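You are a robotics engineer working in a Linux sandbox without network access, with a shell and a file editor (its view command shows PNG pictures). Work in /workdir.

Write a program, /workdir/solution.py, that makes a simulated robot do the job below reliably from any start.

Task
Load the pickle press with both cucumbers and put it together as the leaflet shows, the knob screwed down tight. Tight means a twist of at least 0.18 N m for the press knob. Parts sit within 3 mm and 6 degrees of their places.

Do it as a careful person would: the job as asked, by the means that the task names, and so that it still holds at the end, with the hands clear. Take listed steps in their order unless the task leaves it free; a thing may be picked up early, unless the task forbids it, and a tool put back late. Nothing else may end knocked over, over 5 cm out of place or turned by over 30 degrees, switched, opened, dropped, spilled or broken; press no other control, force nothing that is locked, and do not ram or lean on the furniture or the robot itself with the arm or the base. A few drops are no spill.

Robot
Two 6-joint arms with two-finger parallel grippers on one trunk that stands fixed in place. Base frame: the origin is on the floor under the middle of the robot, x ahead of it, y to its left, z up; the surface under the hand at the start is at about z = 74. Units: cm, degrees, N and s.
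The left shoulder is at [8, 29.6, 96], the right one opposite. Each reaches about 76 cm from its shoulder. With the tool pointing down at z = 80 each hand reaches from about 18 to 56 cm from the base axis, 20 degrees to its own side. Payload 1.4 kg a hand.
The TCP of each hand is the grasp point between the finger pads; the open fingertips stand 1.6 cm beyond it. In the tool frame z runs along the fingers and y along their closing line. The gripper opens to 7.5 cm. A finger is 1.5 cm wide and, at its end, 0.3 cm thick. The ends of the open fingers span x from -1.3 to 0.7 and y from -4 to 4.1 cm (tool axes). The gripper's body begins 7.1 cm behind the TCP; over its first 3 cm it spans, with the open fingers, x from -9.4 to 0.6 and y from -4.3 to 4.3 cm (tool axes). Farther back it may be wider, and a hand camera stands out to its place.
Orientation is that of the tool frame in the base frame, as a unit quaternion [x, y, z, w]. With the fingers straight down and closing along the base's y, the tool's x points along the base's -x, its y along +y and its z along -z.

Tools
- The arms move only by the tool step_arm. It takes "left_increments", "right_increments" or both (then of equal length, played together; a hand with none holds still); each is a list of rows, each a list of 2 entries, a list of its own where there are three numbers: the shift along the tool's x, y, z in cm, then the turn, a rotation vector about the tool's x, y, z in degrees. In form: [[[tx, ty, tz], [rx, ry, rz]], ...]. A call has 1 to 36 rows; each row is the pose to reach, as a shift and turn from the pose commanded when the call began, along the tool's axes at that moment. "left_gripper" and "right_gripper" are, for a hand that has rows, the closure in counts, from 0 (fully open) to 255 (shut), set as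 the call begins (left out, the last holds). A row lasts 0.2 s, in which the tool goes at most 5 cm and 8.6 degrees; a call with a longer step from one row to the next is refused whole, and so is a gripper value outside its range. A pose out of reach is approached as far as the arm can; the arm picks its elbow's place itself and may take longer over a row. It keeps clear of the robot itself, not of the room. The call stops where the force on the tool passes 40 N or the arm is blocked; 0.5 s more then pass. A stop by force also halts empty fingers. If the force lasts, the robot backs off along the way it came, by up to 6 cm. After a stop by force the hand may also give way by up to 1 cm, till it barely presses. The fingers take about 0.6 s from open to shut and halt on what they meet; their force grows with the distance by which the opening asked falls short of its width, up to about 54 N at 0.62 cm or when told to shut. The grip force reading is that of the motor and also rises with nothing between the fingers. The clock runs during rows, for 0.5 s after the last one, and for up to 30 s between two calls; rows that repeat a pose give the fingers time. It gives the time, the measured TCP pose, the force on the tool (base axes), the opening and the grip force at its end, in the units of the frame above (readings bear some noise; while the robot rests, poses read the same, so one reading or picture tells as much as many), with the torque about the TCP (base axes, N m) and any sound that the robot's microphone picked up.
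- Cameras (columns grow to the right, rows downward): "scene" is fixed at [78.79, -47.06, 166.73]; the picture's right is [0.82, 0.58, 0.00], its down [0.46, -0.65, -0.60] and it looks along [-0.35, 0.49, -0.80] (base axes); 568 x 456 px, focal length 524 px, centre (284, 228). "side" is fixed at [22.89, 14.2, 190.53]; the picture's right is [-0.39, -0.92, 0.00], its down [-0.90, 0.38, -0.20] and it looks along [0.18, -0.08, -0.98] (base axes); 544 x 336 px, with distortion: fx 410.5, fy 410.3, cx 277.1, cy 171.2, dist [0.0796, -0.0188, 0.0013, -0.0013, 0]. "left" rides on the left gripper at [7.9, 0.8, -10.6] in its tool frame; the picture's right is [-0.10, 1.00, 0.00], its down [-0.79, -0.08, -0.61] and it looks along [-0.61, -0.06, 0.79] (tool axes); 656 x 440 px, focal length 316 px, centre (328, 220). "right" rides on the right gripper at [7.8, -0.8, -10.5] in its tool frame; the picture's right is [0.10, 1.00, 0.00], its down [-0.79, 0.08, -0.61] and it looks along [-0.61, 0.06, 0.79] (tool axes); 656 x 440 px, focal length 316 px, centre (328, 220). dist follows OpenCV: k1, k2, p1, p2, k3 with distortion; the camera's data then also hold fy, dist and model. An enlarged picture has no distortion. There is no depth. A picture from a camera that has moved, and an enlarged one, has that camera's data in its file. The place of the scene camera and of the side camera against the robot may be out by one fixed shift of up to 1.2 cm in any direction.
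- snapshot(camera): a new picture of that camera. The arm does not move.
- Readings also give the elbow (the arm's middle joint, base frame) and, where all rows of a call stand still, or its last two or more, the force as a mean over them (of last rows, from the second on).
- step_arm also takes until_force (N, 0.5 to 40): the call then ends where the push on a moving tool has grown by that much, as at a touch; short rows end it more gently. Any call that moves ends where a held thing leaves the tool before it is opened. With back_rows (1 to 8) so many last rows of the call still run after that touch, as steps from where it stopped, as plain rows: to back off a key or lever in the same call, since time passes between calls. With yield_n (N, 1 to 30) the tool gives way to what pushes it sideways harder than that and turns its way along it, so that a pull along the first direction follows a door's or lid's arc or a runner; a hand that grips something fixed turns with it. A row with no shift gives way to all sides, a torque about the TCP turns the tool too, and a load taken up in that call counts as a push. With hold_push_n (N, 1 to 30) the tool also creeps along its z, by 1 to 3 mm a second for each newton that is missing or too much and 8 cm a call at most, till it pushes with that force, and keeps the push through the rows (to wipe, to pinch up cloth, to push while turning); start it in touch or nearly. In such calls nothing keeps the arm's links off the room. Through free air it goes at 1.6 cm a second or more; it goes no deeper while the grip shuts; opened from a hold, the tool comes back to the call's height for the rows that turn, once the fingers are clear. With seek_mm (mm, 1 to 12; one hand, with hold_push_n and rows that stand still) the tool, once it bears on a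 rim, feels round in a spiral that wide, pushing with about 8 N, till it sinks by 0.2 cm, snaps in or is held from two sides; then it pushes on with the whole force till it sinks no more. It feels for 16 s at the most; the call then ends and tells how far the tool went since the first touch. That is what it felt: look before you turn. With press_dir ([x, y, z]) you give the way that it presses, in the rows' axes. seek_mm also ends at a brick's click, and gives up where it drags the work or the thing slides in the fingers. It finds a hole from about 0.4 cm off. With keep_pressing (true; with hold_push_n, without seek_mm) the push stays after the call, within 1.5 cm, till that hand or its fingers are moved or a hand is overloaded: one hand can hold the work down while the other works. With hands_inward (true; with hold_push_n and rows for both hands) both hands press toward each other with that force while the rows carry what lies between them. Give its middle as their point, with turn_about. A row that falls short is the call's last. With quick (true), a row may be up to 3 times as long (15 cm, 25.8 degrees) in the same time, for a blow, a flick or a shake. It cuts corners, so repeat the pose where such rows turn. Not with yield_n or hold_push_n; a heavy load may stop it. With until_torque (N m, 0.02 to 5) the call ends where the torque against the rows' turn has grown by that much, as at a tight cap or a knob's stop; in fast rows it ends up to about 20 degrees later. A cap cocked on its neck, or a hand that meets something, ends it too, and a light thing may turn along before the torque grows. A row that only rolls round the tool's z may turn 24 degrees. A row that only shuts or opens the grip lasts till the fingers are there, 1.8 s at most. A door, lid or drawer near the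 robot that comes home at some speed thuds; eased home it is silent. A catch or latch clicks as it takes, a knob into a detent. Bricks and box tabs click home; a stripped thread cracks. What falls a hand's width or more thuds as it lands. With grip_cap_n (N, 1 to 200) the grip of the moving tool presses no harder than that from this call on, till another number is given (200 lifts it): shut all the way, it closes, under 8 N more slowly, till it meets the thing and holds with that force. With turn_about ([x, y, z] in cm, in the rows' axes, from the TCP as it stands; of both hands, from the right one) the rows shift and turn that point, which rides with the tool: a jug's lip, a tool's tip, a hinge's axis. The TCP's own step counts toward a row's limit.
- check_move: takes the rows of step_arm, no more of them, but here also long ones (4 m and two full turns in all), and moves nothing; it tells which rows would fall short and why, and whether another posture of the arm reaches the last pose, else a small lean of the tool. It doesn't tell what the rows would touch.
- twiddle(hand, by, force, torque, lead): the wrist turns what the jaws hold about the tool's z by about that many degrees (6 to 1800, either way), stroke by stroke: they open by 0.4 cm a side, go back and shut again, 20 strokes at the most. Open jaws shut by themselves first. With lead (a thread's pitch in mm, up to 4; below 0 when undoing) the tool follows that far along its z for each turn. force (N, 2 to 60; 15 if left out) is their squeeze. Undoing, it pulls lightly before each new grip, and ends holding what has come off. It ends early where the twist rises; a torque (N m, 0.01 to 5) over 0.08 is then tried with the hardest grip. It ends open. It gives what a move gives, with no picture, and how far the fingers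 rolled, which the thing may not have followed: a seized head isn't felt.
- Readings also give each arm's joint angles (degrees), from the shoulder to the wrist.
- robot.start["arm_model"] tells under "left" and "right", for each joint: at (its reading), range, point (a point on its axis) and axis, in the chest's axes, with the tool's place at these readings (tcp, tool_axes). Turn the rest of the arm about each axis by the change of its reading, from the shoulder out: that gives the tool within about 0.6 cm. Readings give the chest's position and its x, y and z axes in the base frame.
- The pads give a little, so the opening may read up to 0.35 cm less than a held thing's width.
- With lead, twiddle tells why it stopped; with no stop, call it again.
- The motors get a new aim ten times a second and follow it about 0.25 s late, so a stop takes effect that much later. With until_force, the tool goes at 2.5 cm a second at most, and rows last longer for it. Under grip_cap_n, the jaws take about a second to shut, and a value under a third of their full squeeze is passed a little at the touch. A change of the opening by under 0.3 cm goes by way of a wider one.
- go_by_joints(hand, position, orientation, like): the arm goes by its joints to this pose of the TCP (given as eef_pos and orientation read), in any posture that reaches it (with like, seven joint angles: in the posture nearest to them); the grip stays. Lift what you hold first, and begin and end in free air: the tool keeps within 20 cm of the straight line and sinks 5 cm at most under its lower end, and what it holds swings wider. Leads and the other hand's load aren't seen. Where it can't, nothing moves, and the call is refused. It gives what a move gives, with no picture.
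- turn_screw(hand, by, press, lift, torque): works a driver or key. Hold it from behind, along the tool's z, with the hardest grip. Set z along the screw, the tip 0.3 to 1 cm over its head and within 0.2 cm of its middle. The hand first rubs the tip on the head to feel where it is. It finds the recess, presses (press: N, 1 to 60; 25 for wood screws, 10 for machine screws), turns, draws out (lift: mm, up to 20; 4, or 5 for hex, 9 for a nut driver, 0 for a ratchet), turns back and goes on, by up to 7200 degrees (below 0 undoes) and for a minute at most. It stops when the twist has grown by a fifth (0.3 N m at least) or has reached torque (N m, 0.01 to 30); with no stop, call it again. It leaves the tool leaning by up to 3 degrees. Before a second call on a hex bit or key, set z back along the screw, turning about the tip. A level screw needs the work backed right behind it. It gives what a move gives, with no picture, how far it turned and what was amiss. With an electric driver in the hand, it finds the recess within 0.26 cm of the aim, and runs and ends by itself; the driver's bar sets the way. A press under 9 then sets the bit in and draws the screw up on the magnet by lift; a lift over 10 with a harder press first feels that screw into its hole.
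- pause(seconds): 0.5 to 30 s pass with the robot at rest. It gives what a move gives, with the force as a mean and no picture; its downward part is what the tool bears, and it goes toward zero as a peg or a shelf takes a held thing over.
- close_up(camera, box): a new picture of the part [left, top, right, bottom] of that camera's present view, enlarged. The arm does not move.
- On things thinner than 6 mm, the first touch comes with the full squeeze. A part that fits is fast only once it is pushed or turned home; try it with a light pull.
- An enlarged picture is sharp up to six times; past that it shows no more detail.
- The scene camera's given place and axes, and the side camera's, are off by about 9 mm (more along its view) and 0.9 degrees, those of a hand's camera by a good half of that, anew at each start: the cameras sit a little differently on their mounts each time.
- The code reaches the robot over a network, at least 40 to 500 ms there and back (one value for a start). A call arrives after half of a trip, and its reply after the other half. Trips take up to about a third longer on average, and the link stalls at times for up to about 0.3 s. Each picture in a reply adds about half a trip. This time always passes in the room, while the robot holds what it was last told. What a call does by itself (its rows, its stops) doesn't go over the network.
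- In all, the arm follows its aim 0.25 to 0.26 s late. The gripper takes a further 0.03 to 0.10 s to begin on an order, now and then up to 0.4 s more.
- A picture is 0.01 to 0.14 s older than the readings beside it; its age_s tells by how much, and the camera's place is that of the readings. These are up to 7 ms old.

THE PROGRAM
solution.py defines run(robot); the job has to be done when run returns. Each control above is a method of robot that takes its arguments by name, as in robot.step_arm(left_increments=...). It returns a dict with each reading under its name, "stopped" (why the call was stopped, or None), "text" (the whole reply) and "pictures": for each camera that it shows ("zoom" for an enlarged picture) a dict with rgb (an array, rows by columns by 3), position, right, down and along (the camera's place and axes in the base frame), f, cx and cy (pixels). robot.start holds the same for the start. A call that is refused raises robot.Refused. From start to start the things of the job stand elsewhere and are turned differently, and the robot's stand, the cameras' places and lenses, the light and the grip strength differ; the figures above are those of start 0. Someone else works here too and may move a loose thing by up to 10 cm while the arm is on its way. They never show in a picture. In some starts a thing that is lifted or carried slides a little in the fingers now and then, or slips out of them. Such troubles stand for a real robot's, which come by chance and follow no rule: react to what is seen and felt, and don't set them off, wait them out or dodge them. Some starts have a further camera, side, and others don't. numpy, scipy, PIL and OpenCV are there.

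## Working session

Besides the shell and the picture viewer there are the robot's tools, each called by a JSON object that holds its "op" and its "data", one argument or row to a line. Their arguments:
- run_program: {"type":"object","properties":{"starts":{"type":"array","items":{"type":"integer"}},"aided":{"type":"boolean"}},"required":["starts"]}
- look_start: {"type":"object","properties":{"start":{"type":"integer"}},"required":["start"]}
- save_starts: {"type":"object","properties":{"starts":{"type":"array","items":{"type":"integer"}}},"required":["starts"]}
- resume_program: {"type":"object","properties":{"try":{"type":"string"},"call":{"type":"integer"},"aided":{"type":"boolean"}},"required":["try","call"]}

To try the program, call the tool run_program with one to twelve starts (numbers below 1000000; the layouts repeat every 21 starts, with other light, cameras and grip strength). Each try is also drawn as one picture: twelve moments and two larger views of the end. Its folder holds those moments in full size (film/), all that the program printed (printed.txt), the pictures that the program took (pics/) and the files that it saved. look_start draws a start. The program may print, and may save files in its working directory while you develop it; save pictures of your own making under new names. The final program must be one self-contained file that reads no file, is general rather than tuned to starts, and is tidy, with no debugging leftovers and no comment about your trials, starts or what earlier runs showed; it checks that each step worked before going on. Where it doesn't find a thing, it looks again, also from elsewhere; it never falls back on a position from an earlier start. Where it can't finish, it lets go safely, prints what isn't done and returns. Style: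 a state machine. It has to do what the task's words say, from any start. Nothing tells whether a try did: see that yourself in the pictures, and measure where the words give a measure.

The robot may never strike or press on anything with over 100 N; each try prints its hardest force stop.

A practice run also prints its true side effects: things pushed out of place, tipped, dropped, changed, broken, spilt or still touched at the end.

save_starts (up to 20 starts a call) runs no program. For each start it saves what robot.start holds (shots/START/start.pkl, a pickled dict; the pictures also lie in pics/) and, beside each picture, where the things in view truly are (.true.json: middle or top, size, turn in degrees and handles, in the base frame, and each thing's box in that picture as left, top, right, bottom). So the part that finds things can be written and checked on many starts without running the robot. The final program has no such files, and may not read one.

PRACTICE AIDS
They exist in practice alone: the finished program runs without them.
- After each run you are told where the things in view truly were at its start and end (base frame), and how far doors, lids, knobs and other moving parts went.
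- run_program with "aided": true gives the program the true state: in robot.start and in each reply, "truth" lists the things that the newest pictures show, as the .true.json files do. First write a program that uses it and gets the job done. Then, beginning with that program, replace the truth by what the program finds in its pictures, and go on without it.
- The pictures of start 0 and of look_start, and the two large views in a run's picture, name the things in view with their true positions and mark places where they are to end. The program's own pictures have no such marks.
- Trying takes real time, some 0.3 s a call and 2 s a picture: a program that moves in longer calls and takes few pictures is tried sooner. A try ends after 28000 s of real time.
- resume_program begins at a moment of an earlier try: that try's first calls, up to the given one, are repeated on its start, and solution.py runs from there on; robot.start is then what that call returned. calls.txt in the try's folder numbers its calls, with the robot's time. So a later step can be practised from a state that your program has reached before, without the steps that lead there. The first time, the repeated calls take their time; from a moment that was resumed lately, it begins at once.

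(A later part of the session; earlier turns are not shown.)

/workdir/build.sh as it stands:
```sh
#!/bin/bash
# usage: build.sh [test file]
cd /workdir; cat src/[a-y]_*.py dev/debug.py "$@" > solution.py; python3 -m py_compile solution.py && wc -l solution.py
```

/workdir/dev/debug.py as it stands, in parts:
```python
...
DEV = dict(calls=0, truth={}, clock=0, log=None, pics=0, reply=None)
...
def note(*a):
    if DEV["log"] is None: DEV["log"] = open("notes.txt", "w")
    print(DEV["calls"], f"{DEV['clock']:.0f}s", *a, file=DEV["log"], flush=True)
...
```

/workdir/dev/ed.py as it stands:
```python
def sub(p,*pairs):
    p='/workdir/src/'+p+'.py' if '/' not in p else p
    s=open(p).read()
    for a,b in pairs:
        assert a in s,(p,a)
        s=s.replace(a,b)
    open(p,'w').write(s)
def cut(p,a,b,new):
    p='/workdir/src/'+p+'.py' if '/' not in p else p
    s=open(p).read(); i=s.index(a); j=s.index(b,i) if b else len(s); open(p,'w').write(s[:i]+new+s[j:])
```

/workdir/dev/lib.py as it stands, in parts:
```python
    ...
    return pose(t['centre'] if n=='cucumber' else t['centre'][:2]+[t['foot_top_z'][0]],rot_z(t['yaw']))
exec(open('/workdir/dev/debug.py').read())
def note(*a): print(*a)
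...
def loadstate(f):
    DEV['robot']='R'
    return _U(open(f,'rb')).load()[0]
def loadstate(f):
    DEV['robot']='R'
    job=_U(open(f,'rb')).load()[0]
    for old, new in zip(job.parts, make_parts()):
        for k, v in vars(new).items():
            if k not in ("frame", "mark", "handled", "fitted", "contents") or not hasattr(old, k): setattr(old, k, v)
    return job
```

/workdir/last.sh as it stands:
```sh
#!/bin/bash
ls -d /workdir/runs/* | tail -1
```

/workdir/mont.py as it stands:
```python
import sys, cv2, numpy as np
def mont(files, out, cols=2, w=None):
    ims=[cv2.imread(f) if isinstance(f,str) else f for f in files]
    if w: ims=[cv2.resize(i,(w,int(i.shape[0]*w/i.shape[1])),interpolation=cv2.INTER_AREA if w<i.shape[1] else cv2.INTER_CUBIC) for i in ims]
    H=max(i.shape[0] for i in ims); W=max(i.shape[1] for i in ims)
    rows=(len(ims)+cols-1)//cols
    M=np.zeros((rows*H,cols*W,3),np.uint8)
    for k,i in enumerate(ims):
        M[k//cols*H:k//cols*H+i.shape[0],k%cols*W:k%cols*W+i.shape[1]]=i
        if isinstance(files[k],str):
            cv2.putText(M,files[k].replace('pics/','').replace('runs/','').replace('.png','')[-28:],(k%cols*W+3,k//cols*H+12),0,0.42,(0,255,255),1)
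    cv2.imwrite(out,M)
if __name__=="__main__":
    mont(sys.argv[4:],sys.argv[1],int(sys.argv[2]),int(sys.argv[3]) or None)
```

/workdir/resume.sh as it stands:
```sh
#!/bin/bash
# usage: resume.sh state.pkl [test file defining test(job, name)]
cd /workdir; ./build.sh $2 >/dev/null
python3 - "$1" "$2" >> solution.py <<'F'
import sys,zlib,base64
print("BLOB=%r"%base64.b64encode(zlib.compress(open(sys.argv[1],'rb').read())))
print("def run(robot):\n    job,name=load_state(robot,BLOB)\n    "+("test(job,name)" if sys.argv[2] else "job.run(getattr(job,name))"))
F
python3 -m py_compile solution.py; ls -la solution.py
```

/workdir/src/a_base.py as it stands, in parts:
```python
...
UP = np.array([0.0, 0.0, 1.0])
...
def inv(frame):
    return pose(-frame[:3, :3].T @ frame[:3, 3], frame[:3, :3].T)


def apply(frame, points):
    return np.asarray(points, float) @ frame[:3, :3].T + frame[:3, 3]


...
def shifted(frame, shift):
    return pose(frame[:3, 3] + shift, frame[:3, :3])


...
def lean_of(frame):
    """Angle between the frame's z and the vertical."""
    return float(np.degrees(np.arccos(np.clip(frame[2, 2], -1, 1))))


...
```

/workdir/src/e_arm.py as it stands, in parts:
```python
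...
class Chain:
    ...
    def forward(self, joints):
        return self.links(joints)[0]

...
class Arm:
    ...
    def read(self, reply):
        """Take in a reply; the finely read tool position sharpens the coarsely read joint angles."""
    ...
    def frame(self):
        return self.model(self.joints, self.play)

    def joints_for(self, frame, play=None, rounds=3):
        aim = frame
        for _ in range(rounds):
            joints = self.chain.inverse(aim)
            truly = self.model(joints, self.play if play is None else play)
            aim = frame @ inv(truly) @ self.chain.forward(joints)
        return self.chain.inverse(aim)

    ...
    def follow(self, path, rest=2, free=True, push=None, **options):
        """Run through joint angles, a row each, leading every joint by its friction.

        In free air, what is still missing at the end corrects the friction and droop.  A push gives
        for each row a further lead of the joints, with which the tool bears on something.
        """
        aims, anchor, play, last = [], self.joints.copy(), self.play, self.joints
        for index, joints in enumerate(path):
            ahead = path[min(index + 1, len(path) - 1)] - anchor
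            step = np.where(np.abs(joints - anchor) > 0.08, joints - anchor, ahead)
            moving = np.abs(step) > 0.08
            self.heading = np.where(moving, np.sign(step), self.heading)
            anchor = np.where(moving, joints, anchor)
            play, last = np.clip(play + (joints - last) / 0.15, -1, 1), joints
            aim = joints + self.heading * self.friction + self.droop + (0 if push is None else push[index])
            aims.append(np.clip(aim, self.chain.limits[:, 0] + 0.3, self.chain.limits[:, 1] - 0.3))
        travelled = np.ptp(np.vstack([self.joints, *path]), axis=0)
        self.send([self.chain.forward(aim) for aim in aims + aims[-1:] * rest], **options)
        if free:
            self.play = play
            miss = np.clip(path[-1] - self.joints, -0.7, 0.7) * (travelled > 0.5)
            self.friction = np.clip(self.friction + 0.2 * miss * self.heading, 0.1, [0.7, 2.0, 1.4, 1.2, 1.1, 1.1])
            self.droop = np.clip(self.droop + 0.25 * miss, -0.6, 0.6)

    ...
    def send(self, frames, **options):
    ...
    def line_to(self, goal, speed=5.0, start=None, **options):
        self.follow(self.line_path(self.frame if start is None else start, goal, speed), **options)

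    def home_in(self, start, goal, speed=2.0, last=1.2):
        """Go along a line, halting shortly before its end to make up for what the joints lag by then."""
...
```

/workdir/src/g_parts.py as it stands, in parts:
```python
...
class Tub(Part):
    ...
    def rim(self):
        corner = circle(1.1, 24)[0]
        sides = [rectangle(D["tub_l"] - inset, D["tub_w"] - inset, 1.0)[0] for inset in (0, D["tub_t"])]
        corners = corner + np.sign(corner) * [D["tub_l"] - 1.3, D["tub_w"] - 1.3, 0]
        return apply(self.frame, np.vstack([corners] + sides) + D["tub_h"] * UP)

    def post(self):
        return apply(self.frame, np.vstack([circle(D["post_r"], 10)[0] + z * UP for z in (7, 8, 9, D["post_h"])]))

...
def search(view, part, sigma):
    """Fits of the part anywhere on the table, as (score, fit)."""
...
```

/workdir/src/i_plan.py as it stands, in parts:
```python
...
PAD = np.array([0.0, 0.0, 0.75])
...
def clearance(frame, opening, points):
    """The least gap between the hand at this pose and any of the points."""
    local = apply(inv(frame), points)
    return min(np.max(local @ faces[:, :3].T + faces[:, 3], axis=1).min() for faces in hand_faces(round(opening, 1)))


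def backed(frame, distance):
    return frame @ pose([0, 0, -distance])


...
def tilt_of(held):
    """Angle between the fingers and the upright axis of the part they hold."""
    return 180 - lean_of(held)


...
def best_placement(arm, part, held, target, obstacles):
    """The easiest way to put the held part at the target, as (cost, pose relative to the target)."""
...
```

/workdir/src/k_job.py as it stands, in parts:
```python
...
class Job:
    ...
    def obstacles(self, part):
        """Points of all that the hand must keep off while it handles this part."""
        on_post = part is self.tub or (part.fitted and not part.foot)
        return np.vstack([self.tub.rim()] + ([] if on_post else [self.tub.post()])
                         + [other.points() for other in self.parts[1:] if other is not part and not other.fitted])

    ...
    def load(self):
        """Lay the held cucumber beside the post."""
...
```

```bash
cd /workdir && awk '$1>=82 && $1<=87' runs/027_start3/notes.txt | cut -c1-250; awk '$1>=147 && $1<=171' runs/027_start3/notes.txt | cut -c1-250; ls runs/027_start3 | grep -E "^v00(8[0-9])|^v01(6[3-9]|7)"
```

```text
84 204s   fit held first cucumber [53.71 36.95 89.48] y-2.4 l0.4 m0.97 v0.50 [0.25 0.03 0.19 1.5  1.1  0.46]
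84 204s   in hand [ 0.23 -0.08 -0.16  0.02 -0.07  0.54] truth [([55.0, 42.0, 75.7], -3.0, 11, 74.1), ([53.5, 36.3, 89.6], -2.0, 11, 88.0)]
84 204s STATE deliver first cucumber left
84 204s STATE load first cucumber left
86 210s   fit tub [30.39 13.07 74.04] y80.9 l0.0 m1.00 v0.12 [0.07 0.09 0.09 0.3  0.29 0.65]
87 210s TROUBLE the tub is not where it was
87 210s STATE recover first cucumber left
147 322s   fit held second cucumber [54.2  42.45 88.66] y-3.4 l0.7 m0.93 v0.48 [0.27 0.03 0.18 1.5  1.04 0.46]
147 322s   in hand [ 0.04 -0.01 -0.07 -0.02 -0.36 -0.01] truth [([54.3, 41.8, 88.6], -3.0, 11, 87.1), ([27.4, 13.3, 75.7], -100.0, 9, 74.2)]
147 322s STATE deliver second cucumber left
147 322s STATE load second cucumber left
149 328s   fit tub [30.34 13.11 74.06] y80.5 l0.1 m0.96 v0.26 [0.04 0.04 0.04 0.19 0.22 0.36]
149 328s   sight tub [30.34 13.11 74.06] y80.5 l0.0 truth [([30.6, 12.6, 79.0], -99.0, 0, 74.0)]
151 331s   fit held second cucumber [32.79 12.52 81.54] y-99.6 l6.1 m0.96 v0.50 [0.04 0.26 0.18 1.   1.49 0.43]
151 331s   in hand [-0.04 -0.28 -0.09 -0.13 -0.01 -0.22] truth [([33.1, 12.1, 81.6], -99.0, 17, 80.0), ([27.4, 13.3, 75.7], -100.0, 9, 74.2)]
152 331s   fit tub [30.32 13.15 74.06] y80.7 l0.2 m1.00 v0.56 [0.02 0.04 0.02 0.16 0.13 0.24]
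152 331s   sight tub [30.32 13.15 74.06] y80.7 l0.0 truth [([30.6, 12.6, 79.0], -99.0, 0, 74.0)]
154 337s    trim [-0.3   0.25 -0.58 -0.04] [ 0.07  0.04 -0.06]
155 339s   down [-0.03 -3.06  1.66] y-180.0 l6.9 ['[0.24 2.97 1.7 ] y-0.0 l0.0 t18', '[-0.19 -3.27  1.7 ] y-1.0 l0.0 t9'] [([30.6, 12.6, 79.0], -99.0, 0, 74.0)]
155 339s   before release [33.34 12.62 75.73] y-99.3 l6.9 [([33.5, 11.9, 75.7], -99.0, 18, 74.0), ([27.4, 13.3, 75.7], -100.0, 9, 74.2)] tub [([30.6, 12.6, 79.0], -99.0, 0, 74.0)]
159 347s STATE check second cucumber left
162 352s   fit tub [30.11 13.26 73.99] y80.0 l0.2 m0.96 v0.93 [0.02 0.01 0.03 0.14 0.17 0.14]
162 352s   sight tub [30.11 13.26 73.99] y80.0 l0.0 truth [([30.4, 12.6, 79.0], -100.0, 0, 74.0)]
163 352s   fit second cucumber [33.72 12.47 75.66] y80.6 l0.0 m0.90 v1.00 [0.03 0.05 0.09 0.3  0.3  0.19]
163 352s   sight second cucumber [33.72 12.47 75.66] y80.6 l0.0 truth [([34.0, 11.8, 75.7], -99.0, 10, 74.2), ([27.2, 13.3, 75.7], -101.0, 8, 74.2)]
163 352s   CHECK second cucumber [-0.15 -3.7   1.67] y0.7 l0.0 ['[0.16 3.68 1.7 ] y1.0 l0.0 t10', '[-0.13 -3.27  1.7 ] y-1.0 l0.0 t8']
163 352s STATE choose_step second cucumber left
163 352s STATE approach plate left
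163 352s   plan left tilt 10 [0.3 0.  2.6] False
166 359s   fit plate [53.4  27.03 74.34] y-3.0 l0.1 m0.90 v0.89 [0.01 0.01 0.02 0.15 0.12 0.06]
166 359s    learn left plate [-0.1   0.17 -0.05 -0.08 -0.03  0.02] [0.01 0.01 0.02 0.16 0.13 0.07]
166 359s   sight plate [53.37 26.98 74.37] y-2.9 l0.0 truth [([53.6, 26.3, 75.8], -3.0, 0, 74.4)]
168 362s   fit plate [53.35 26.95 74.37] y-3.0 l0.1 m0.86 v0.83 [0.01 0.01 0.01 0.13 0.1  0.07]
168 362s    learn left plate [-0.04  0.   -0.02 -0.03 -0.08 -0.11] [0.01 0.01 0.01 0.14 0.11 0.07]
168 362s   sight plate [53.36 26.95 74.38] y-3.0 l0.0 truth [([53.6, 26.3, 75.8], -3.0, 0, 74.4)]
168 362s STATE grasp plate left
171 369s   grasp miss [ 0.91 -0.15  0.87]
171 369s TROUBLE the fingers did not close on the plate
v0084_027_held_first_cucumber.jpg
v0086_028_tub.jpg
v0089_029_held_first_cucumber.jpg
v0163_050_second_cucumber.jpg
v0166_051_plate.jpg
v0168_052_plate.jpg
```

```bash
cd /workdir && ls runs/027_start3 | grep -vE "^v0|^s0"; sed -n 165,175p runs/027_start3/calls.txt | cut -c1-300; ./py mont.py tmp/m.png 2 656 runs/027_start3/v0086_028_tub.jpg runs/027_start3/v0168_052_plate.jpg runs/027_start3/v0163_050_second_cucumber.jpg $(ls runs/027_start3/film/* | tail -1)
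```

```text
calls.txt
film
film.png
notes.txt
pics
printed.txt
solution.py
views.pkl
165 359.4 s step_arm
166 359.6 s close_up
167 362.3 s step_arm
168 362.4 s close_up
169 365.4 s step_arm
170 367.5 s step_arm
171 369.2 s step_arm
```

View /workdir/tmp/m.png

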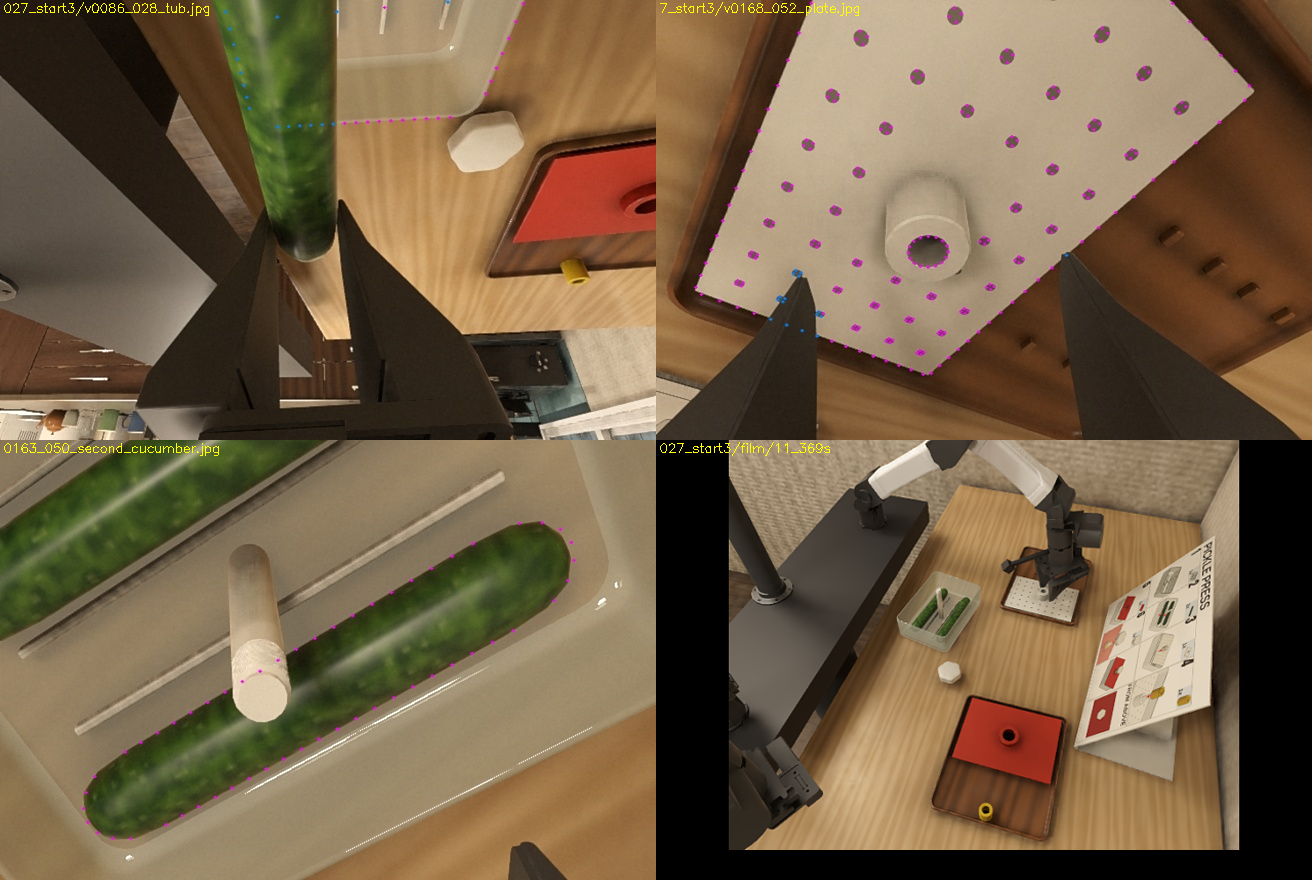

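```bash
cd /workdir && cat > /tmp/a.py <<'E'
exec(open('/workdir/dev/lib.py').read())
for f in sorted(glob.glob('runs/027_start3/s*_grasp.pkl')):
    job=loadstate(f); arm=job.arm; part=job.part
    tool=part.frame@inv(job.held)
    print(f, 'fric',arm.friction.round(2),'droop',arm.droop.round(2),'head',arm.heading)
    print('  now',arm.joints.round(2)); print('  start',arm.joints_for(backed(tool,3.2)).round(2)); print('  halt',arm.joints_for(backed(tool,1.2)).round(2)); print('  goal',arm.joints_for(tool).round(2))
print(arm.chain.limits)
E
./py /tmp/a.py; grep -h "grasp miss" runs/027*/notes.txt | awk '{$1="";$2="";print}' | tr '\n' ' '
```

```text
runs/027_start3/s0032_grasp.pkl fric [0.3  0.94 0.63 0.77 0.33 0.51] droop [-0.03  0.08  0.13 -0.19  0.24  0.04] head [ 1.  1. -1. -1.  1. -1.]
  now [25.66 48.15 61.24 51.04 87.6   3.23]
  start [25.72 50.17 61.42 49.36 87.68  3.16]
  halt [25.74 53.   60.55 47.39 87.69  3.18]
  goal [25.76 54.8  59.79 46.34 87.69  3.19]
runs/027_start3/s0077_grasp.pkl fric [0.26 0.91 0.69 0.59 0.55 0.45] droop [ 0.01  0.28 -0.43 -0.1   0.06  0.01] head [ 1.  1. -1. -1.  1.  1.]
  now [-8.25 56.34 62.45 42.3  84.86 -6.24]
  start [-7.84 56.68 62.38 42.37 84.62 -6.23]
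  halt [-7.7  60.08 60.26 41.07 84.67 -6.1 ]
  goal [-7.62 62.23 58.72 40.45 84.69 -6.02]
runs/027_start3/s0111_grasp.pkl fric [0.3  1.13 0.68 0.74 0.58 0.37] droop [ 0.12  0.02 -0.35  0.02  0.04  0.11] head [ 1.  1.  1. -1.  1.  1.]
  now [-34.6   38.27  95.91  43.1   85.8  -33.67]
  start [-34.59  38.39  95.75  43.11  85.7  -33.37]
  halt [-34.46  40.96  96.51  39.78  85.71 -33.25]
  goal [-34.39  42.59  96.8   37.86  85.71 -33.17]
runs/027_start3/s0140_grasp.pkl fric [0.25 1.16 0.86 0.53 0.57 0.39] droop [ 0.05  0.16 -0.42  0.12  0.03  0.11] head [ 1.  1. -1. -1. -1.  1.]
  now [-14.22  56.89  63.06  36.81  81.17 -11.7 ]
  start [-14.19  57.81  61.42  37.83  81.08 -11.89]
  halt [-13.92  61.61  58.32  37.09  81.19 -11.65]
  goal [-13.77  64.03  56.13  36.84  81.25 -11.5 ]
runs/027_start3/s0168_grasp.pkl fric [0.27 1.07 0.83 0.66 0.55 0.42] droop [ 0.05  0.04 -0.4   0.03  0.06  0.11] head [-1.  1.  1. -1. -1. -1.]
  now [ 2.41 54.25 65.25 53.42 94.7  42.3 ]
  start [ 2.67 54.21 65.25 53.88 94.39 42.41]
  halt [ 2.42 56.48 65.61 51.22 94.36 42.16]
  goal [ 2.27 57.94 65.62 49.73 94.34 42.01]
[[-148.  173.]
 [ -88.  118.]
 [   2.  175.]
 [ -88.   88.]
 [   2.  178.]
 [-118.  118.]]
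  grasp miss [0.5 0.2 0.24]   grasp miss [-0.11 -0.38 -0.22]   grasp miss [-0.04 0.03 -0.03]   grasp miss [0.11 0.02 0.16]   grasp miss [0. 0.05 0.03]   grasp miss [0.08 0.01 0.02]   grasp miss [ 0.13 -0.04 -0.02]   grasp miss [0.11 0.03 0.05]   grasp miss [ 0.11 0.06 -0.09]   grasp miss [0.05 0.04 0.07]   grasp miss [ 0.06 0.01 -0.04]   grasp miss [0.01 0.03 0.11]   grasp miss [-0.06 0.01 0.02]   grasp miss [-0.03 0.02 0.01]   grasp miss [-0.02 -0.03 0. ]   grasp miss [0.04 0.05 0.01]   grasp miss [ 0.05 0.02 -0.12]   grasp miss [-0.16 0.13 -0.31]   grasp miss [-0.07 0.04 -0.04]   grasp miss [-0.07 -0.03 -0.07]   grasp miss [-0.02 -0.05 -0.05]   grasp miss [ 0.91 -0.15 0.87]   grasp miss [-0.22 -0.03 -0.13]   grasp miss [-0.06 0.04 0.03]   grasp miss [-0.38 0.19 -0.06]   grasp miss [-0.31 0.21 -0.04]   grasp miss [ 0.02 -0.05 0.1 ]   grasp miss [-0.03 -0.04 -0.05]   grasp miss [ 0.08 -0.13 0.1 ]   grasp miss [-0.08 -0.06 -0.08]   grasp miss [ 0.01 -0.12 0.03]   grasp miss [ 0.03 -0.02 0.14]   grasp miss [0.13 0.03 0.06]   grasp miss [ 0.03 -0.12 0.01]   grasp miss [ 0.25 -0. 0.17]   grasp miss [ 0.03 -0.03 0.05]   grasp miss [-0.08 0.05 0. ]   grasp miss [ 0.39 -0.17 0.25]   grasp miss [ 0.39 -0.21 0.14]   grasp miss [1.16 0.05 1.15]   grasp miss [ 0. -0.04 0.07]   grasp miss [-0.12 0.11 -0.04]   grasp miss [ 0.04 0.04 -0.06]   grasp miss [-0.05 -0.04 -0.14]   grasp miss [0.23 0.06 0.11]   grasp miss [-0.03 0.19 -0.04]   grasp miss [ 0.01 -0.04 -0.01]   grasp miss [ 0.07 -0.07 -0.08] 
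```

```bash
cd /workdir && cat > /tmp/e.py <<'E'
exec(open('/workdir/dev/ed.py').read())
sub('e_arm',("""        self.send([self.chain.forward(aim) for aim in aims + aims[-1:] * rest], **options)
""","""        was = self.joints
        self.send([self.chain.forward(aim) for aim in aims + aims[-1:] * rest], **options)
        note_move(self, was, path, aims, free)
"""))
open('/workdir/dev/debug.py','a').write('''def note_move(arm, was, path, aims, free):
    with open("moves.txt", "a") as f:
        print(DEV["calls"], arm.side, len(path), int(free), "at", path[-1].round(1), "step", (path[-1] - was).round(2), "lead", (aims[-1] - path[-1]).round(2), "off", (arm.joints - path[-1]).round(2), file=f)
    with open("moves.pkl", "ab") as f:
        pickle.dump(dict(call=DEV["calls"], side=arm.side, was=was, path=np.array(path), aims=np.array(aims), free=free, end=arm.joints, holding=arm.holding), f)
''')
E
python3 /tmp/e.py; cat > dev/t7.py <<'E'
def test(job, name):
    for k in range(3):
        try:
            arm, part = job.arm, job.part
            tool = part.frame @ inv(job.held)
            if k: arm.line_to(backed(tool, 10), 6.0); arm.line_to(backed(tool, 3.2), 6.0)
            arm.home_in(backed(tool, 3.2), tool)
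            note("miss", (apply(arm.frame, PAD) - apply(tool, PAD)).round(2))
        except Trouble as t: note(t)
E
./resume.sh runs/027_start3/s0168_grasp.pkl dev/t7.py
```

```text
-rw-r--r-- 1 agent agent 118604 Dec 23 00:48 solution.py
```

{"op": "resume_program", "data": {
  "try": "027_start3",
  "call": 168,
  "aided": true
}}

```text
start 3: the program ran to its end; ended at 385 s after 10 calls; force stops 0; side effects: none; picture: runs/028_start3/film.png
truly, at the start (base frame, cm): pickle tub middle [53.0, 6.4, 79.0], turned -98.0 degrees; cucumber middle [55.0, 42.0, 75.7], turned -3.0 degrees; cucumber middle [53.5, 36.3, 75.7], turned -3.0 degrees; press plate middle [53.6, 26.3, 75.8], turned -3.0 degrees; press sleeve middle [54.0, -30.4, 75.8], turned -113.0 degrees; press lid middle [54.5, -15.1, 75.5], turned 0.0 degrees; press knob middle [38.2, -4.0, 75.6], turned -122.0 degrees; oak tray middle [54.5, -19.7, 74.6], turned -90.0 degrees; cucumber tray middle [53.9, 32.3, 74.6], turned -93.0 degrees
truly, at the end (base frame, cm): pickle tub middle [30.4, 12.6, 79.0], turned -100.0 degrees; cucumber middle [34.0, 11.8, 75.7], turned -99.0 degrees; cucumber middle [27.2, 13.3, 75.7], turned -101.0 degrees; press plate middle [53.6, 26.3, 75.8], turned -3.0 degrees; press sleeve middle [54.0, -30.4, 75.8], turned -113.0 degrees; press lid middle [54.5, -15.1, 75.5], turned 0.0 degrees; press knob middle [38.2, -4.0, 75.6], turned -122.0 degrees; cucumber tray middle [53.9, 32.3, 74.6], turned -93.0 degrees; pickle press leaflet middle [78.8, 7.1, 87.3], turned -95.0 degrees; oak tray middle [54.5, -19.7, 74.6], turned -90.0 degrees
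```

```bash
cd /workdir && d=$(./last.sh); cat $d/moves.txt $d/notes.txt
```

```text
169 left 6 0 at [ 2.4 56.5 65.6 51.2 94.4 42.2] step [ 0.01  2.23  0.36 -2.2  -0.34 -0.14] lead [-0.22  1.11  0.43 -0.63 -0.49 -0.3 ] off [ 0.03 -0.49  0.11  0.11  0.32 -0.06]
170 left 3 0 at [ 2.3 57.9 65.6 49.7 94.3 42. ] step [-0.14  1.96 -0.1  -1.6  -0.34 -0.09] lead [-0.26  1.6  -1.34 -0.74 -0.81 -0.25] off [ 0.11 -0.05 -0.   -0.41 -0.05  0.09]
171 left 9 1 at [ 3.6 48.3 60.6 64.6 94.5 43.3] step [ 1.15 -9.6  -5.04 15.25  0.21  1.2 ] lead [ 0.32 -1.02 -1.23  0.69  0.61  0.53] off [-0.12  0.28  0.07 -0.21 -0.02 -0.1 ]
172 left 6 1 at [ 3.  54.2 65.3 53.9 94.5 42.5] step [ -0.5    5.61   4.61 -10.43   0.02  -0.72] lead [-0.22  1.09  0.43 -0.62  0.61 -0.3 ] off [ 0.12 -0.54  0.75 -0.4   0.21  0.32]
173 left 6 0 at [ 2.4 56.5 65.6 51.2 94.5 42.2] step [-0.66  2.83 -0.39 -2.32 -0.23 -0.64] lead [-0.27  1.34  0.11 -0.44 -0.49 -0.44] off [-0.06 -0.17 -0.08  0.11  0.03  0.04]
174 left 3 0 at [ 2.3 57.9 65.6 49.7 94.4 42. ] step [-0.09  1.64  0.1  -1.6  -0.16 -0.19] lead [-0.21  1.51  0.19 -0.55 -0.53 -0.48] off [ 0.06  0.06 -0.    0.09  0.13 -0.21]
175 left 9 1 at [ 3.6 48.3 60.6 64.6 94.5 43.3] step [ 1.23 -9.7  -5.05 14.74  0.02  1.5 ] lead [ 0.37 -1.12 -1.3   0.8  -0.49  0.55] off [ 0.22  0.96 -0.96  0.37 -0.1   0.2 ]
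176 left 6 1 at [ 3.  54.2 65.3 53.9 94.4 42.5] step [ -0.82   4.93   5.64 -11.01  -0.    -1.02] lead [-0.28  1.3   0.15 -0.46 -0.49 -0.45] off [-0.17 -0.07 -0.25  0.42 -0.   -0.18]
177 left 6 0 at [ 2.4 56.5 65.6 51.2 94.4 42.2] step [-0.37  2.36  0.61 -3.13 -0.03 -0.14] lead [-0.21  1.34  0.26 -0.64 -0.49 -0.37] off [ 0.27 -0.07  0.07  0.05  0.13  0.05]
178 left 3 0 at [ 2.3 57.9 65.6 49.7 94.4 42. ] step [-0.43  1.53 -0.06 -1.55 -0.1  -0.2 ] lead [-0.48  1.4   0.19 -0.7  -0.62 -0.42] off [-0.3   0.04 -0.01 -0.01 -0.2  -0.11]
170 366s miss [ 0.19 -0.15  0.04]
174 376s miss [-0.07  0.01 -0.05]
178 385s miss [ 0.01  0.22 -0.02]
```

```bash
cd /workdir && awk '$1>=211 && $1<=240' runs/027_start7/notes.txt | grep -E "fit|sight|learn|STOP" | cut -c1-220; awk '$1>=223 && $1<=252' runs/027_start9/notes.txt | grep -E "fit|sight|learn|STOP|over post|dipped"| cut -c1-220;  ./py mont.py tmp/m.png 3 520 $(ls runs/027_start7/v02{1[2-9],2,3}*_tub.jpg runs/027_start9/v02{2[4-9],3,4}*_tub.jpg 2>/dev/null)
```

```text
211 410s   fit held lid [ 54.68 -10.41  88.07] y-0.3 l0.7 m0.95 v0.54 [0.13 0.03 0.03 0.44 0.2  0.15]
213 415s   fit held lid [27.93 -2.72 86.98] y96.2 l1.1 m1.00 v0.51 [0.04 0.13 0.03 0.24 0.44 0.16]
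216 421s   fit tub [27.79 -2.22 74.03] y-81.9 l1.0 m0.56 v0.74 [0.06 0.03 0.04 0.15 0.43 0.3 ]
218 421s   fit tub [27.96 -2.24 74.  ] y-81.4 l1.8 m0.57 v0.75 [0.07 0.02 0.04 0.14 0.42 0.32]
220 423s   fit held lid [27.91 -2.71 86.92] y96.2 l1.2 m1.00 v0.51 [0.04 0.13 0.03 0.24 0.45 0.16]
222 425s   fit held lid [27.61 -2.49 86.98] y96.6 l1.1 m1.00 v0.51 [0.04 0.13 0.03 0.24 0.44 0.16]
225 427s   fit tub [27.2  -2.19 74.14] y-85.5 l2.0 m0.67 v0.72 [0.09 0.05 0.06 0.22 0.5  0.45]
225 427s   sight tub [27.2  -2.19 74.14] y-85.5 l0.0 truth [([27.8, -2.2, 79.0], -83.0, 0, 74.0)]
226 427s   fit held lid [27.61 -2.52 86.92] y96.6 l1.3 m0.97 v0.64 [0.07 0.01 0.03 0.11 0.11 0.13]
227 429s STOP None ['left hand out of reach, approached as far as the arm can: row 6 (row 6: the arm would meet the other arm; short by 2.1 cm and 3.0 degrees)']
231 432s   fit held lid [27.61 -2.5  86.98] y96.7 l1.1 m1.00 v0.51 [0.04 0.13 0.03 0.24 0.44 0.16]
233 433s   fit held lid [27.44 -2.26 86.92] y95.6 l0.9 m1.00 v0.51 [0.04 0.13 0.03 0.24 0.44 0.16]
236 436s   fit tub [27.92 -2.28 73.95] y-81.3 l1.4 m0.59 v0.70 [0.07 0.03 0.04 0.16 0.49 0.3 ]
238 436s   fit tub [27.38 -2.25 74.06] y-84.8 l1.5 m0.63 v0.66 [0.08 0.06 0.08 0.25 0.58 0.57]
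238 436s   sight tub [27.38 -2.25 74.06] y-84.8 l0.0 truth [([27.8, -2.2, 79.0], -83.0, 0, 74.0)]
239 436s   fit held lid [27.41 -2.27 86.81] y95.4 l1.1 m0.97 v0.64 [0.06 0.01 0.03 0.11 0.11 0.12]
240 441s STOP None ['left hand out of reach, approached as far as the arm can: row 6 (row 6: the arm would meet the other arm; short by 1.8 cm and 3.0 degrees)']
223 442s   fit held lid [55.    0.61 87.44] y0.0 l1.0 m0.98 v0.59 [0.02 0.03 0.02 0.37 0.13 0.14]
225 448s   fit held lid [32.29  1.05 87.06] y-91.8 l1.0 m0.97 v0.58 [0.03 0.02 0.02 0.13 0.4  0.15]
228 454s   fit tub [31.91  0.54 74.09] y-92.8 l0.0 m0.91 v0.20 [0.07 0.09 0.1  0.29 0.29 0.27]
228 454s   sight tub [31.91  0.54 74.09] y-92.8 l0.0 truth [([31.7, 0.1, 79.0], -92.0, 0, 74.0)]
229 454s   fit held lid [32.14  1.3  86.86] y-91.2 l1.0 m0.76 v0.91 [0.01 0.04 0.03 0.09 0.14 0.08]
233 465s   fit held lid [31.98  0.73 82.75] y-92.5 l1.8 m0.98 v0.55 [0.03 0.17 0.03 0.2  0.43 0.16]
235 467s   fit held lid [31.93  0.5  86.79] y-92.7 l1.0 m0.99 v0.58 [0.03 0.02 0.02 0.13 0.4  0.15]
238 473s   fit tub [32.03 -0.55 74.09] y-92.5 l0.1 m0.85 v0.24 [0.04 0.06 0.05 0.29 0.27 0.25]
241 475s   fit held lid [31.97  0.45 86.88] y-92.5 l0.6 m0.99 v0.58 [0.03 0.02 0.02 0.13 0.4  0.15]
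243 477s   fit held lid [31.75  0.67 86.65] y-92.6 l0.8 m0.99 v0.58 [0.03 0.02 0.02 0.13 0.41 0.15]
246 480s   fit tub [31.98  0.52 74.09] y-92.9 l0.0 m0.95 v0.19 [0.08 0.09 0.1  0.29 0.29 0.27]
246 480s   sight tub [31.98  0.52 74.09] y-92.9 l0.0 truth [([31.7, 0.1, 79.0], -92.0, 0, 74.0)]
247 480s   fit held lid [31.64  0.91 86.49] y-92.1 l1.3 m1.00 v0.88 [0.01 0.04 0.03 0.09 0.16 0.08]
251 490s   fit held lid [32.18  0.42 82.75] y-92.7 l1.4 m0.98 v0.58 [0.03 0.02 0.02 0.14 0.42 0.15]
251 490s   over post [0.09 0.2  8.65] y0.2 l1.4 ['[0.  0.  8.4] y-1.0 l0.0 t2'] [([31.7, 0.1, 79.0], -92.0, 0, 74.0)]
252 493s   dipped [-0.05  0.02  7.87] y0.2 l0.6 ['[-0.09 -0.2   7.7 ] y-1.0 l0.0 t1'] [([31.7, 0.1, 79.0], -92.0, 0, 74.0)]
```

View /workdir/tmp/m.png

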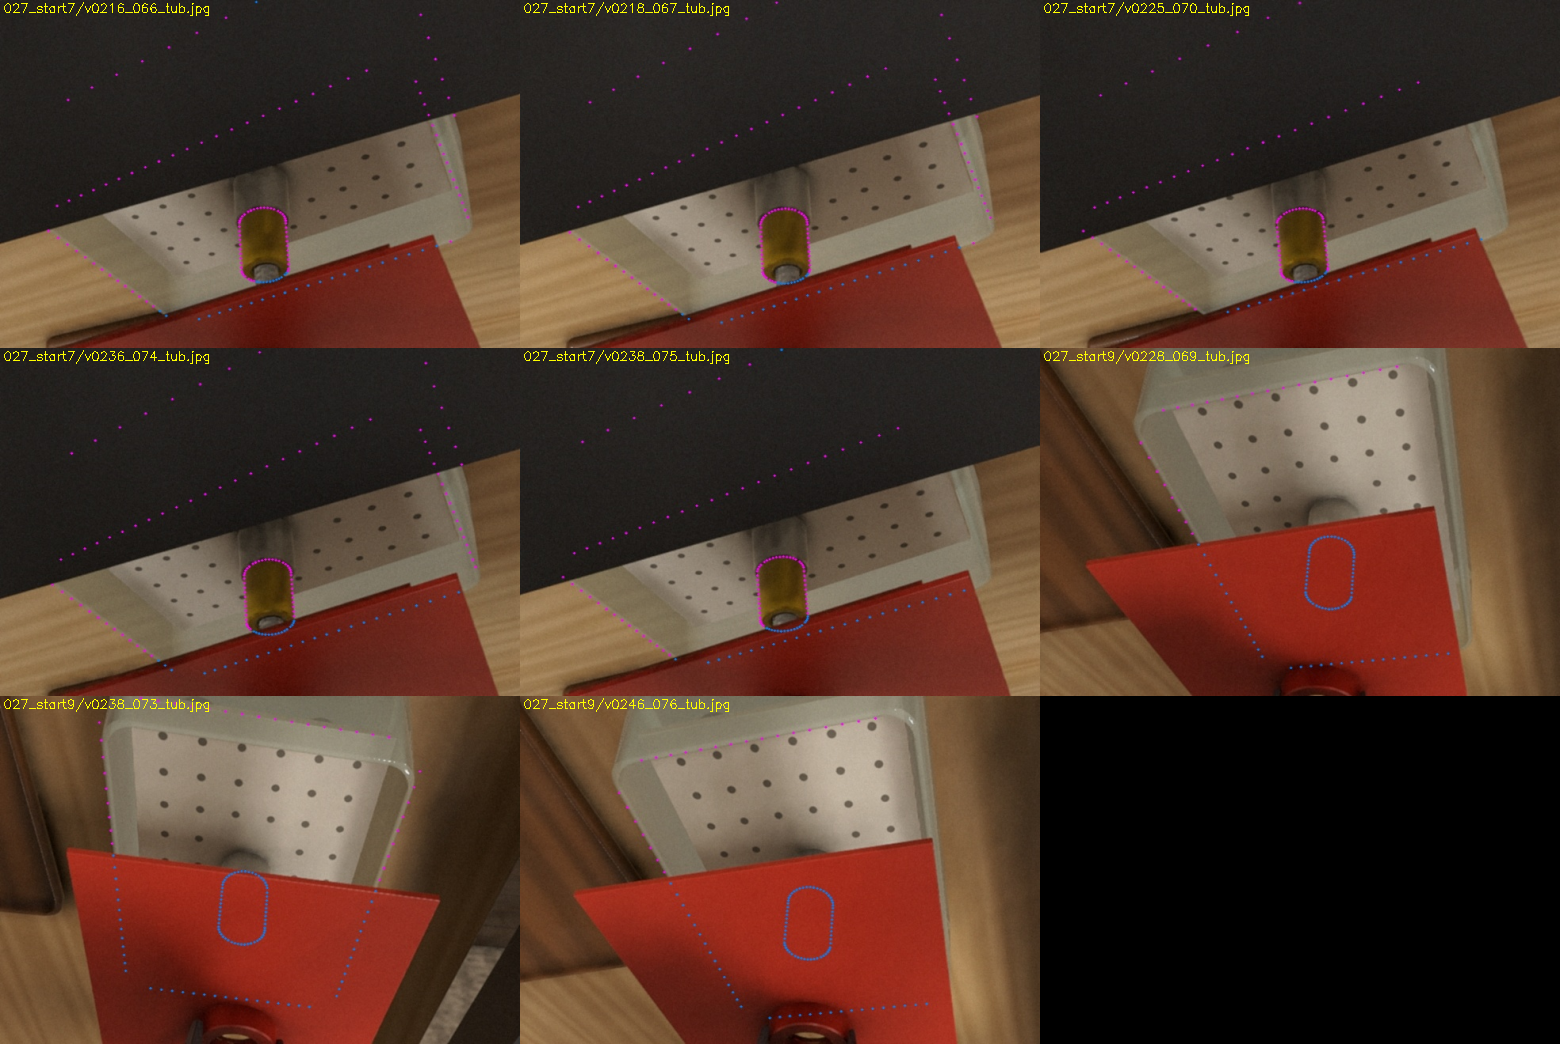

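```bash
cd /workdir && cat > /tmp/a.py <<'E'
import pickle,glob,numpy as np
for f in sorted(glob.glob('shots/*/start.pkl'),key=lambda s:int(s.split('/')[1])):
    s=pickle.load(open(f,'rb')); p=s['pictures']
    print(f.split('/')[1],*[(k,np.round(p[k]['position']).tolist(),round(p[k]['f'])) for k in ('scene','side') if k in p])
E
./py /tmp/a.py; grep -n -iE "moved|sight tub" runs/0*_start1/notes.txt | cut -c1-200 | head -12
```

```text
0 ('scene', [79.0, -47.0, 167.0], 524) ('side', [23.0, 14.0, 191.0], 410)
1 ('scene', [51.0, -87.0, 175.0], 626) ('side', [19.0, -15.0, 177.0], 389)
2 ('scene', [75.0, -63.0, 154.0], 547) ('side', [0.0, -1.0, 217.0], 449)
3 ('scene', [59.0, -53.0, 153.0], 460) ('side', [2.0, -22.0, 205.0], 449)
4 ('scene', [21.0, 55.0, 164.0], 543) ('side', [11.0, -3.0, 216.0], 449)
5 ('scene', [74.0, -64.0, 142.0], 609) ('side', [-1.0, 2.0, 215.0], 449)
6 ('scene', [-45.0, -99.0, 203.0], 626) ('side', [13.0, -6.0, 188.0], 377)
7 ('scene', [33.0, 65.0, 163.0], 429) ('side', [19.0, -4.0, 185.0], 404)
8 ('scene', [19.0, 65.0, 164.0], 439) ('side', [20.0, -2.0, 186.0], 425)
9 ('scene', [86.0, -94.0, 168.0], 626) ('side', [20.0, 10.0, 188.0], 413)
10 ('scene', [7.0, -92.0, 174.0], 626) ('side', [26.0, -1.0, 184.0], 420)
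11 ('scene', [6.0, -92.0, 165.0], 626) ('side', [53.0, 24.0, 218.0], 449)
12 ('scene', [47.0, -50.0, 170.0], 443) ('side', [15.0, -1.0, 186.0], 384)
13 ('scene', [-6.0, -55.0, 198.0], 618) ('side', [10.0, 18.0, 182.0], 439)
14 ('scene', [-10.0, -115.0, 206.0], 626) ('side', [9.0, 6.0, 218.0], 449)
15 ('scene', [28.0, 61.0, 162.0], 506) ('side', [4.0, -7.0, 209.0], 449)
16 ('scene', [61.0, -65.0, 157.0], 450) ('side', [20.0, 1.0, 184.0], 444)
17 ('scene', [84.0, -103.0, 155.0], 626) ('side', [9.0, 13.0, 178.0], 363)
18 ('scene', [81.0, -66.0, 144.0], 504) ('side', [20.0, 3.0, 185.0], 388)
19 ('scene', [15.0, -80.0, 188.0], 626) ('side', [7.0, 17.0, 216.0], 449)
34:31 66s   sight tub [53.56  2.54 74.03] y-85.9 l0.0 truth [([53.4, 2.3, 79.0], 94.0, 0, 74.0)]
37:33 69s   sight tub [53.59  2.57 74.02] y-85.7 l0.0 truth [([53.4, 2.3, 79.0], 94.0, 0, 74.0)]
```

```bash
cd /workdir && cat > /tmp/a.py <<'E'
exec(open('/workdir/dev/lib.py').read())
import re
for d in sorted(glob.glob('runs/027_*')):
    lines=open(d+'/notes.txt').read().split('\n')
    for f in sorted(glob.glob(d+'/s*_load.pkl')):
        c=int(f.split('/s')[-1][:4])
        job=loadstate(f); arm,part,tub=job.arm,job.part,job.tub
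        cost,turn=best_placement(arm,part,job.held,tub.frame@part.seat,job.obstacles(part))
        tool=tub.frame@part.seat@turn@inv(job.held)
        seg=[l for l in lines if l and c<=int(l.split()[0])<=c+20]
        dn=[l for l in seg if '  down' in l]; ck=[l for l in seg if 'CHECK' in l]
        if not dn: continue
        r=inv(tub.frame)@tool
        print(d[-7:],part.name[:3],'tilt',round(tilt_of(job.held)),'pad',apply(r,PAD).round(1),'roll',round(lean_of(turn),1),'post',[round(min(clearance(shifted(tool,h*UP),o,tub.post()) for h in (0,2,4,6)),2) for o in (2.6,3.5)],'rim',[round(clearance(tool,o,tub.rim()),2) for o in (2.6,3.5)], re.search(r'down (\[.*?\])',dn[0])[1], re.search(r'cucumber (\[.*?\])',ck[0])[1])
E
./py /tmp/a.py
```

```text
start11 fir tilt 26 pad [5.7 3.  2. ] roll 7.0 post [np.float64(0.45), np.float64(0.45)] rim [np.float64(0.44), np.float64(0.4)] [0.02 2.97 1.7 ] [0.12 3.02 1.71]
start11 sec tilt 26 pad [ 5.7 -3.   2.2] roll 7.0 post [np.float64(0.57), np.float64(0.57)] rim [np.float64(0.5), np.float64(0.44)] [-0.02 -3.05  1.67] [ 0.03 -3.32  1.7 ]
_start2 fir tilt 21 pad [5.7 3.1 2. ] roll 4.0 post [np.float64(1.36), np.float64(1.36)] rim [np.float64(-0.02), np.float64(-0.02)] [0.03 3.08 1.74] [0.02 3.14 1.7 ]
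_start2 sec tilt 30 pad [-5.1 -3.   2.1] roll 7.0 post [np.float64(0.27), np.float64(0.27)] rim [np.float64(0.59), np.float64(0.27)] [ 0.31 -3.18  1.75] [ 0.26 -3.39  1.66]
_start3 fir tilt 5 pad [-2.4  3.1  1.7] roll 4.0 post [np.float64(0.56), np.float64(0.56)] rim [np.float64(0.52), np.float64(0.16)] [0.11 3.18 1.62] [0.18 3.26 1.7 ]
_start3 sec tilt 25 pad [-5.6 -3.   2. ] roll 7.0 post [np.float64(0.41), np.float64(0.41)] rim [np.float64(0.48), np.float64(0.31)] [-0.03 -3.06  1.66] [-0.15 -3.7   1.67]
_start6 fir tilt 5 pad [2.6 3.1 1.8] roll 4.0 post [np.float64(0.75), np.float64(0.75)] rim [np.float64(0.49), np.float64(0.19)] [-0.12  3.14  1.69] [-0.19  3.36  1.7 ]
_start6 sec tilt 7 pad [ 2.4 -3.2  2. ] roll 0.0 post [np.float64(0.56), np.float64(0.56)] rim [np.float64(0.6), np.float64(0.31)] [ 0.02 -3.1   1.66] [ 0.07 -3.38  1.66]
_start7 fir tilt 20 pad [5.6 3.1 2. ] roll 4.0 post [np.float64(1.32), np.float64(1.32)] rim [np.float64(0.1), np.float64(0.1)] [0.1  3.12 1.65] [0.2  3.12 1.7 ]
_start7 sec tilt 30 pad [-5.  -3.   2.1] roll 7.0 post [np.float64(0.21), np.float64(0.21)] rim [np.float64(0.62), np.float64(0.3)] [ 0.02 -3.04  1.65] [ 0.16 -3.35  1.7 ]
_start9 fir tilt 26 pad [5.6 3.  2. ] roll 7.0 post [np.float64(0.33), np.float64(0.33)] rim [np.float64(0.54), np.float64(0.33)] [0.06 3.03 1.72] [0.02 3.07 1.71]
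_start9 sec tilt 30 pad [-5.  -3.1  2. ] roll 4.0 post [np.float64(0.22), np.float64(0.22)] rim [np.float64(0.26), np.float64(-0.05)] [-0.03 -3.07  1.59] [-0.17 -2.65  1.7 ]
```

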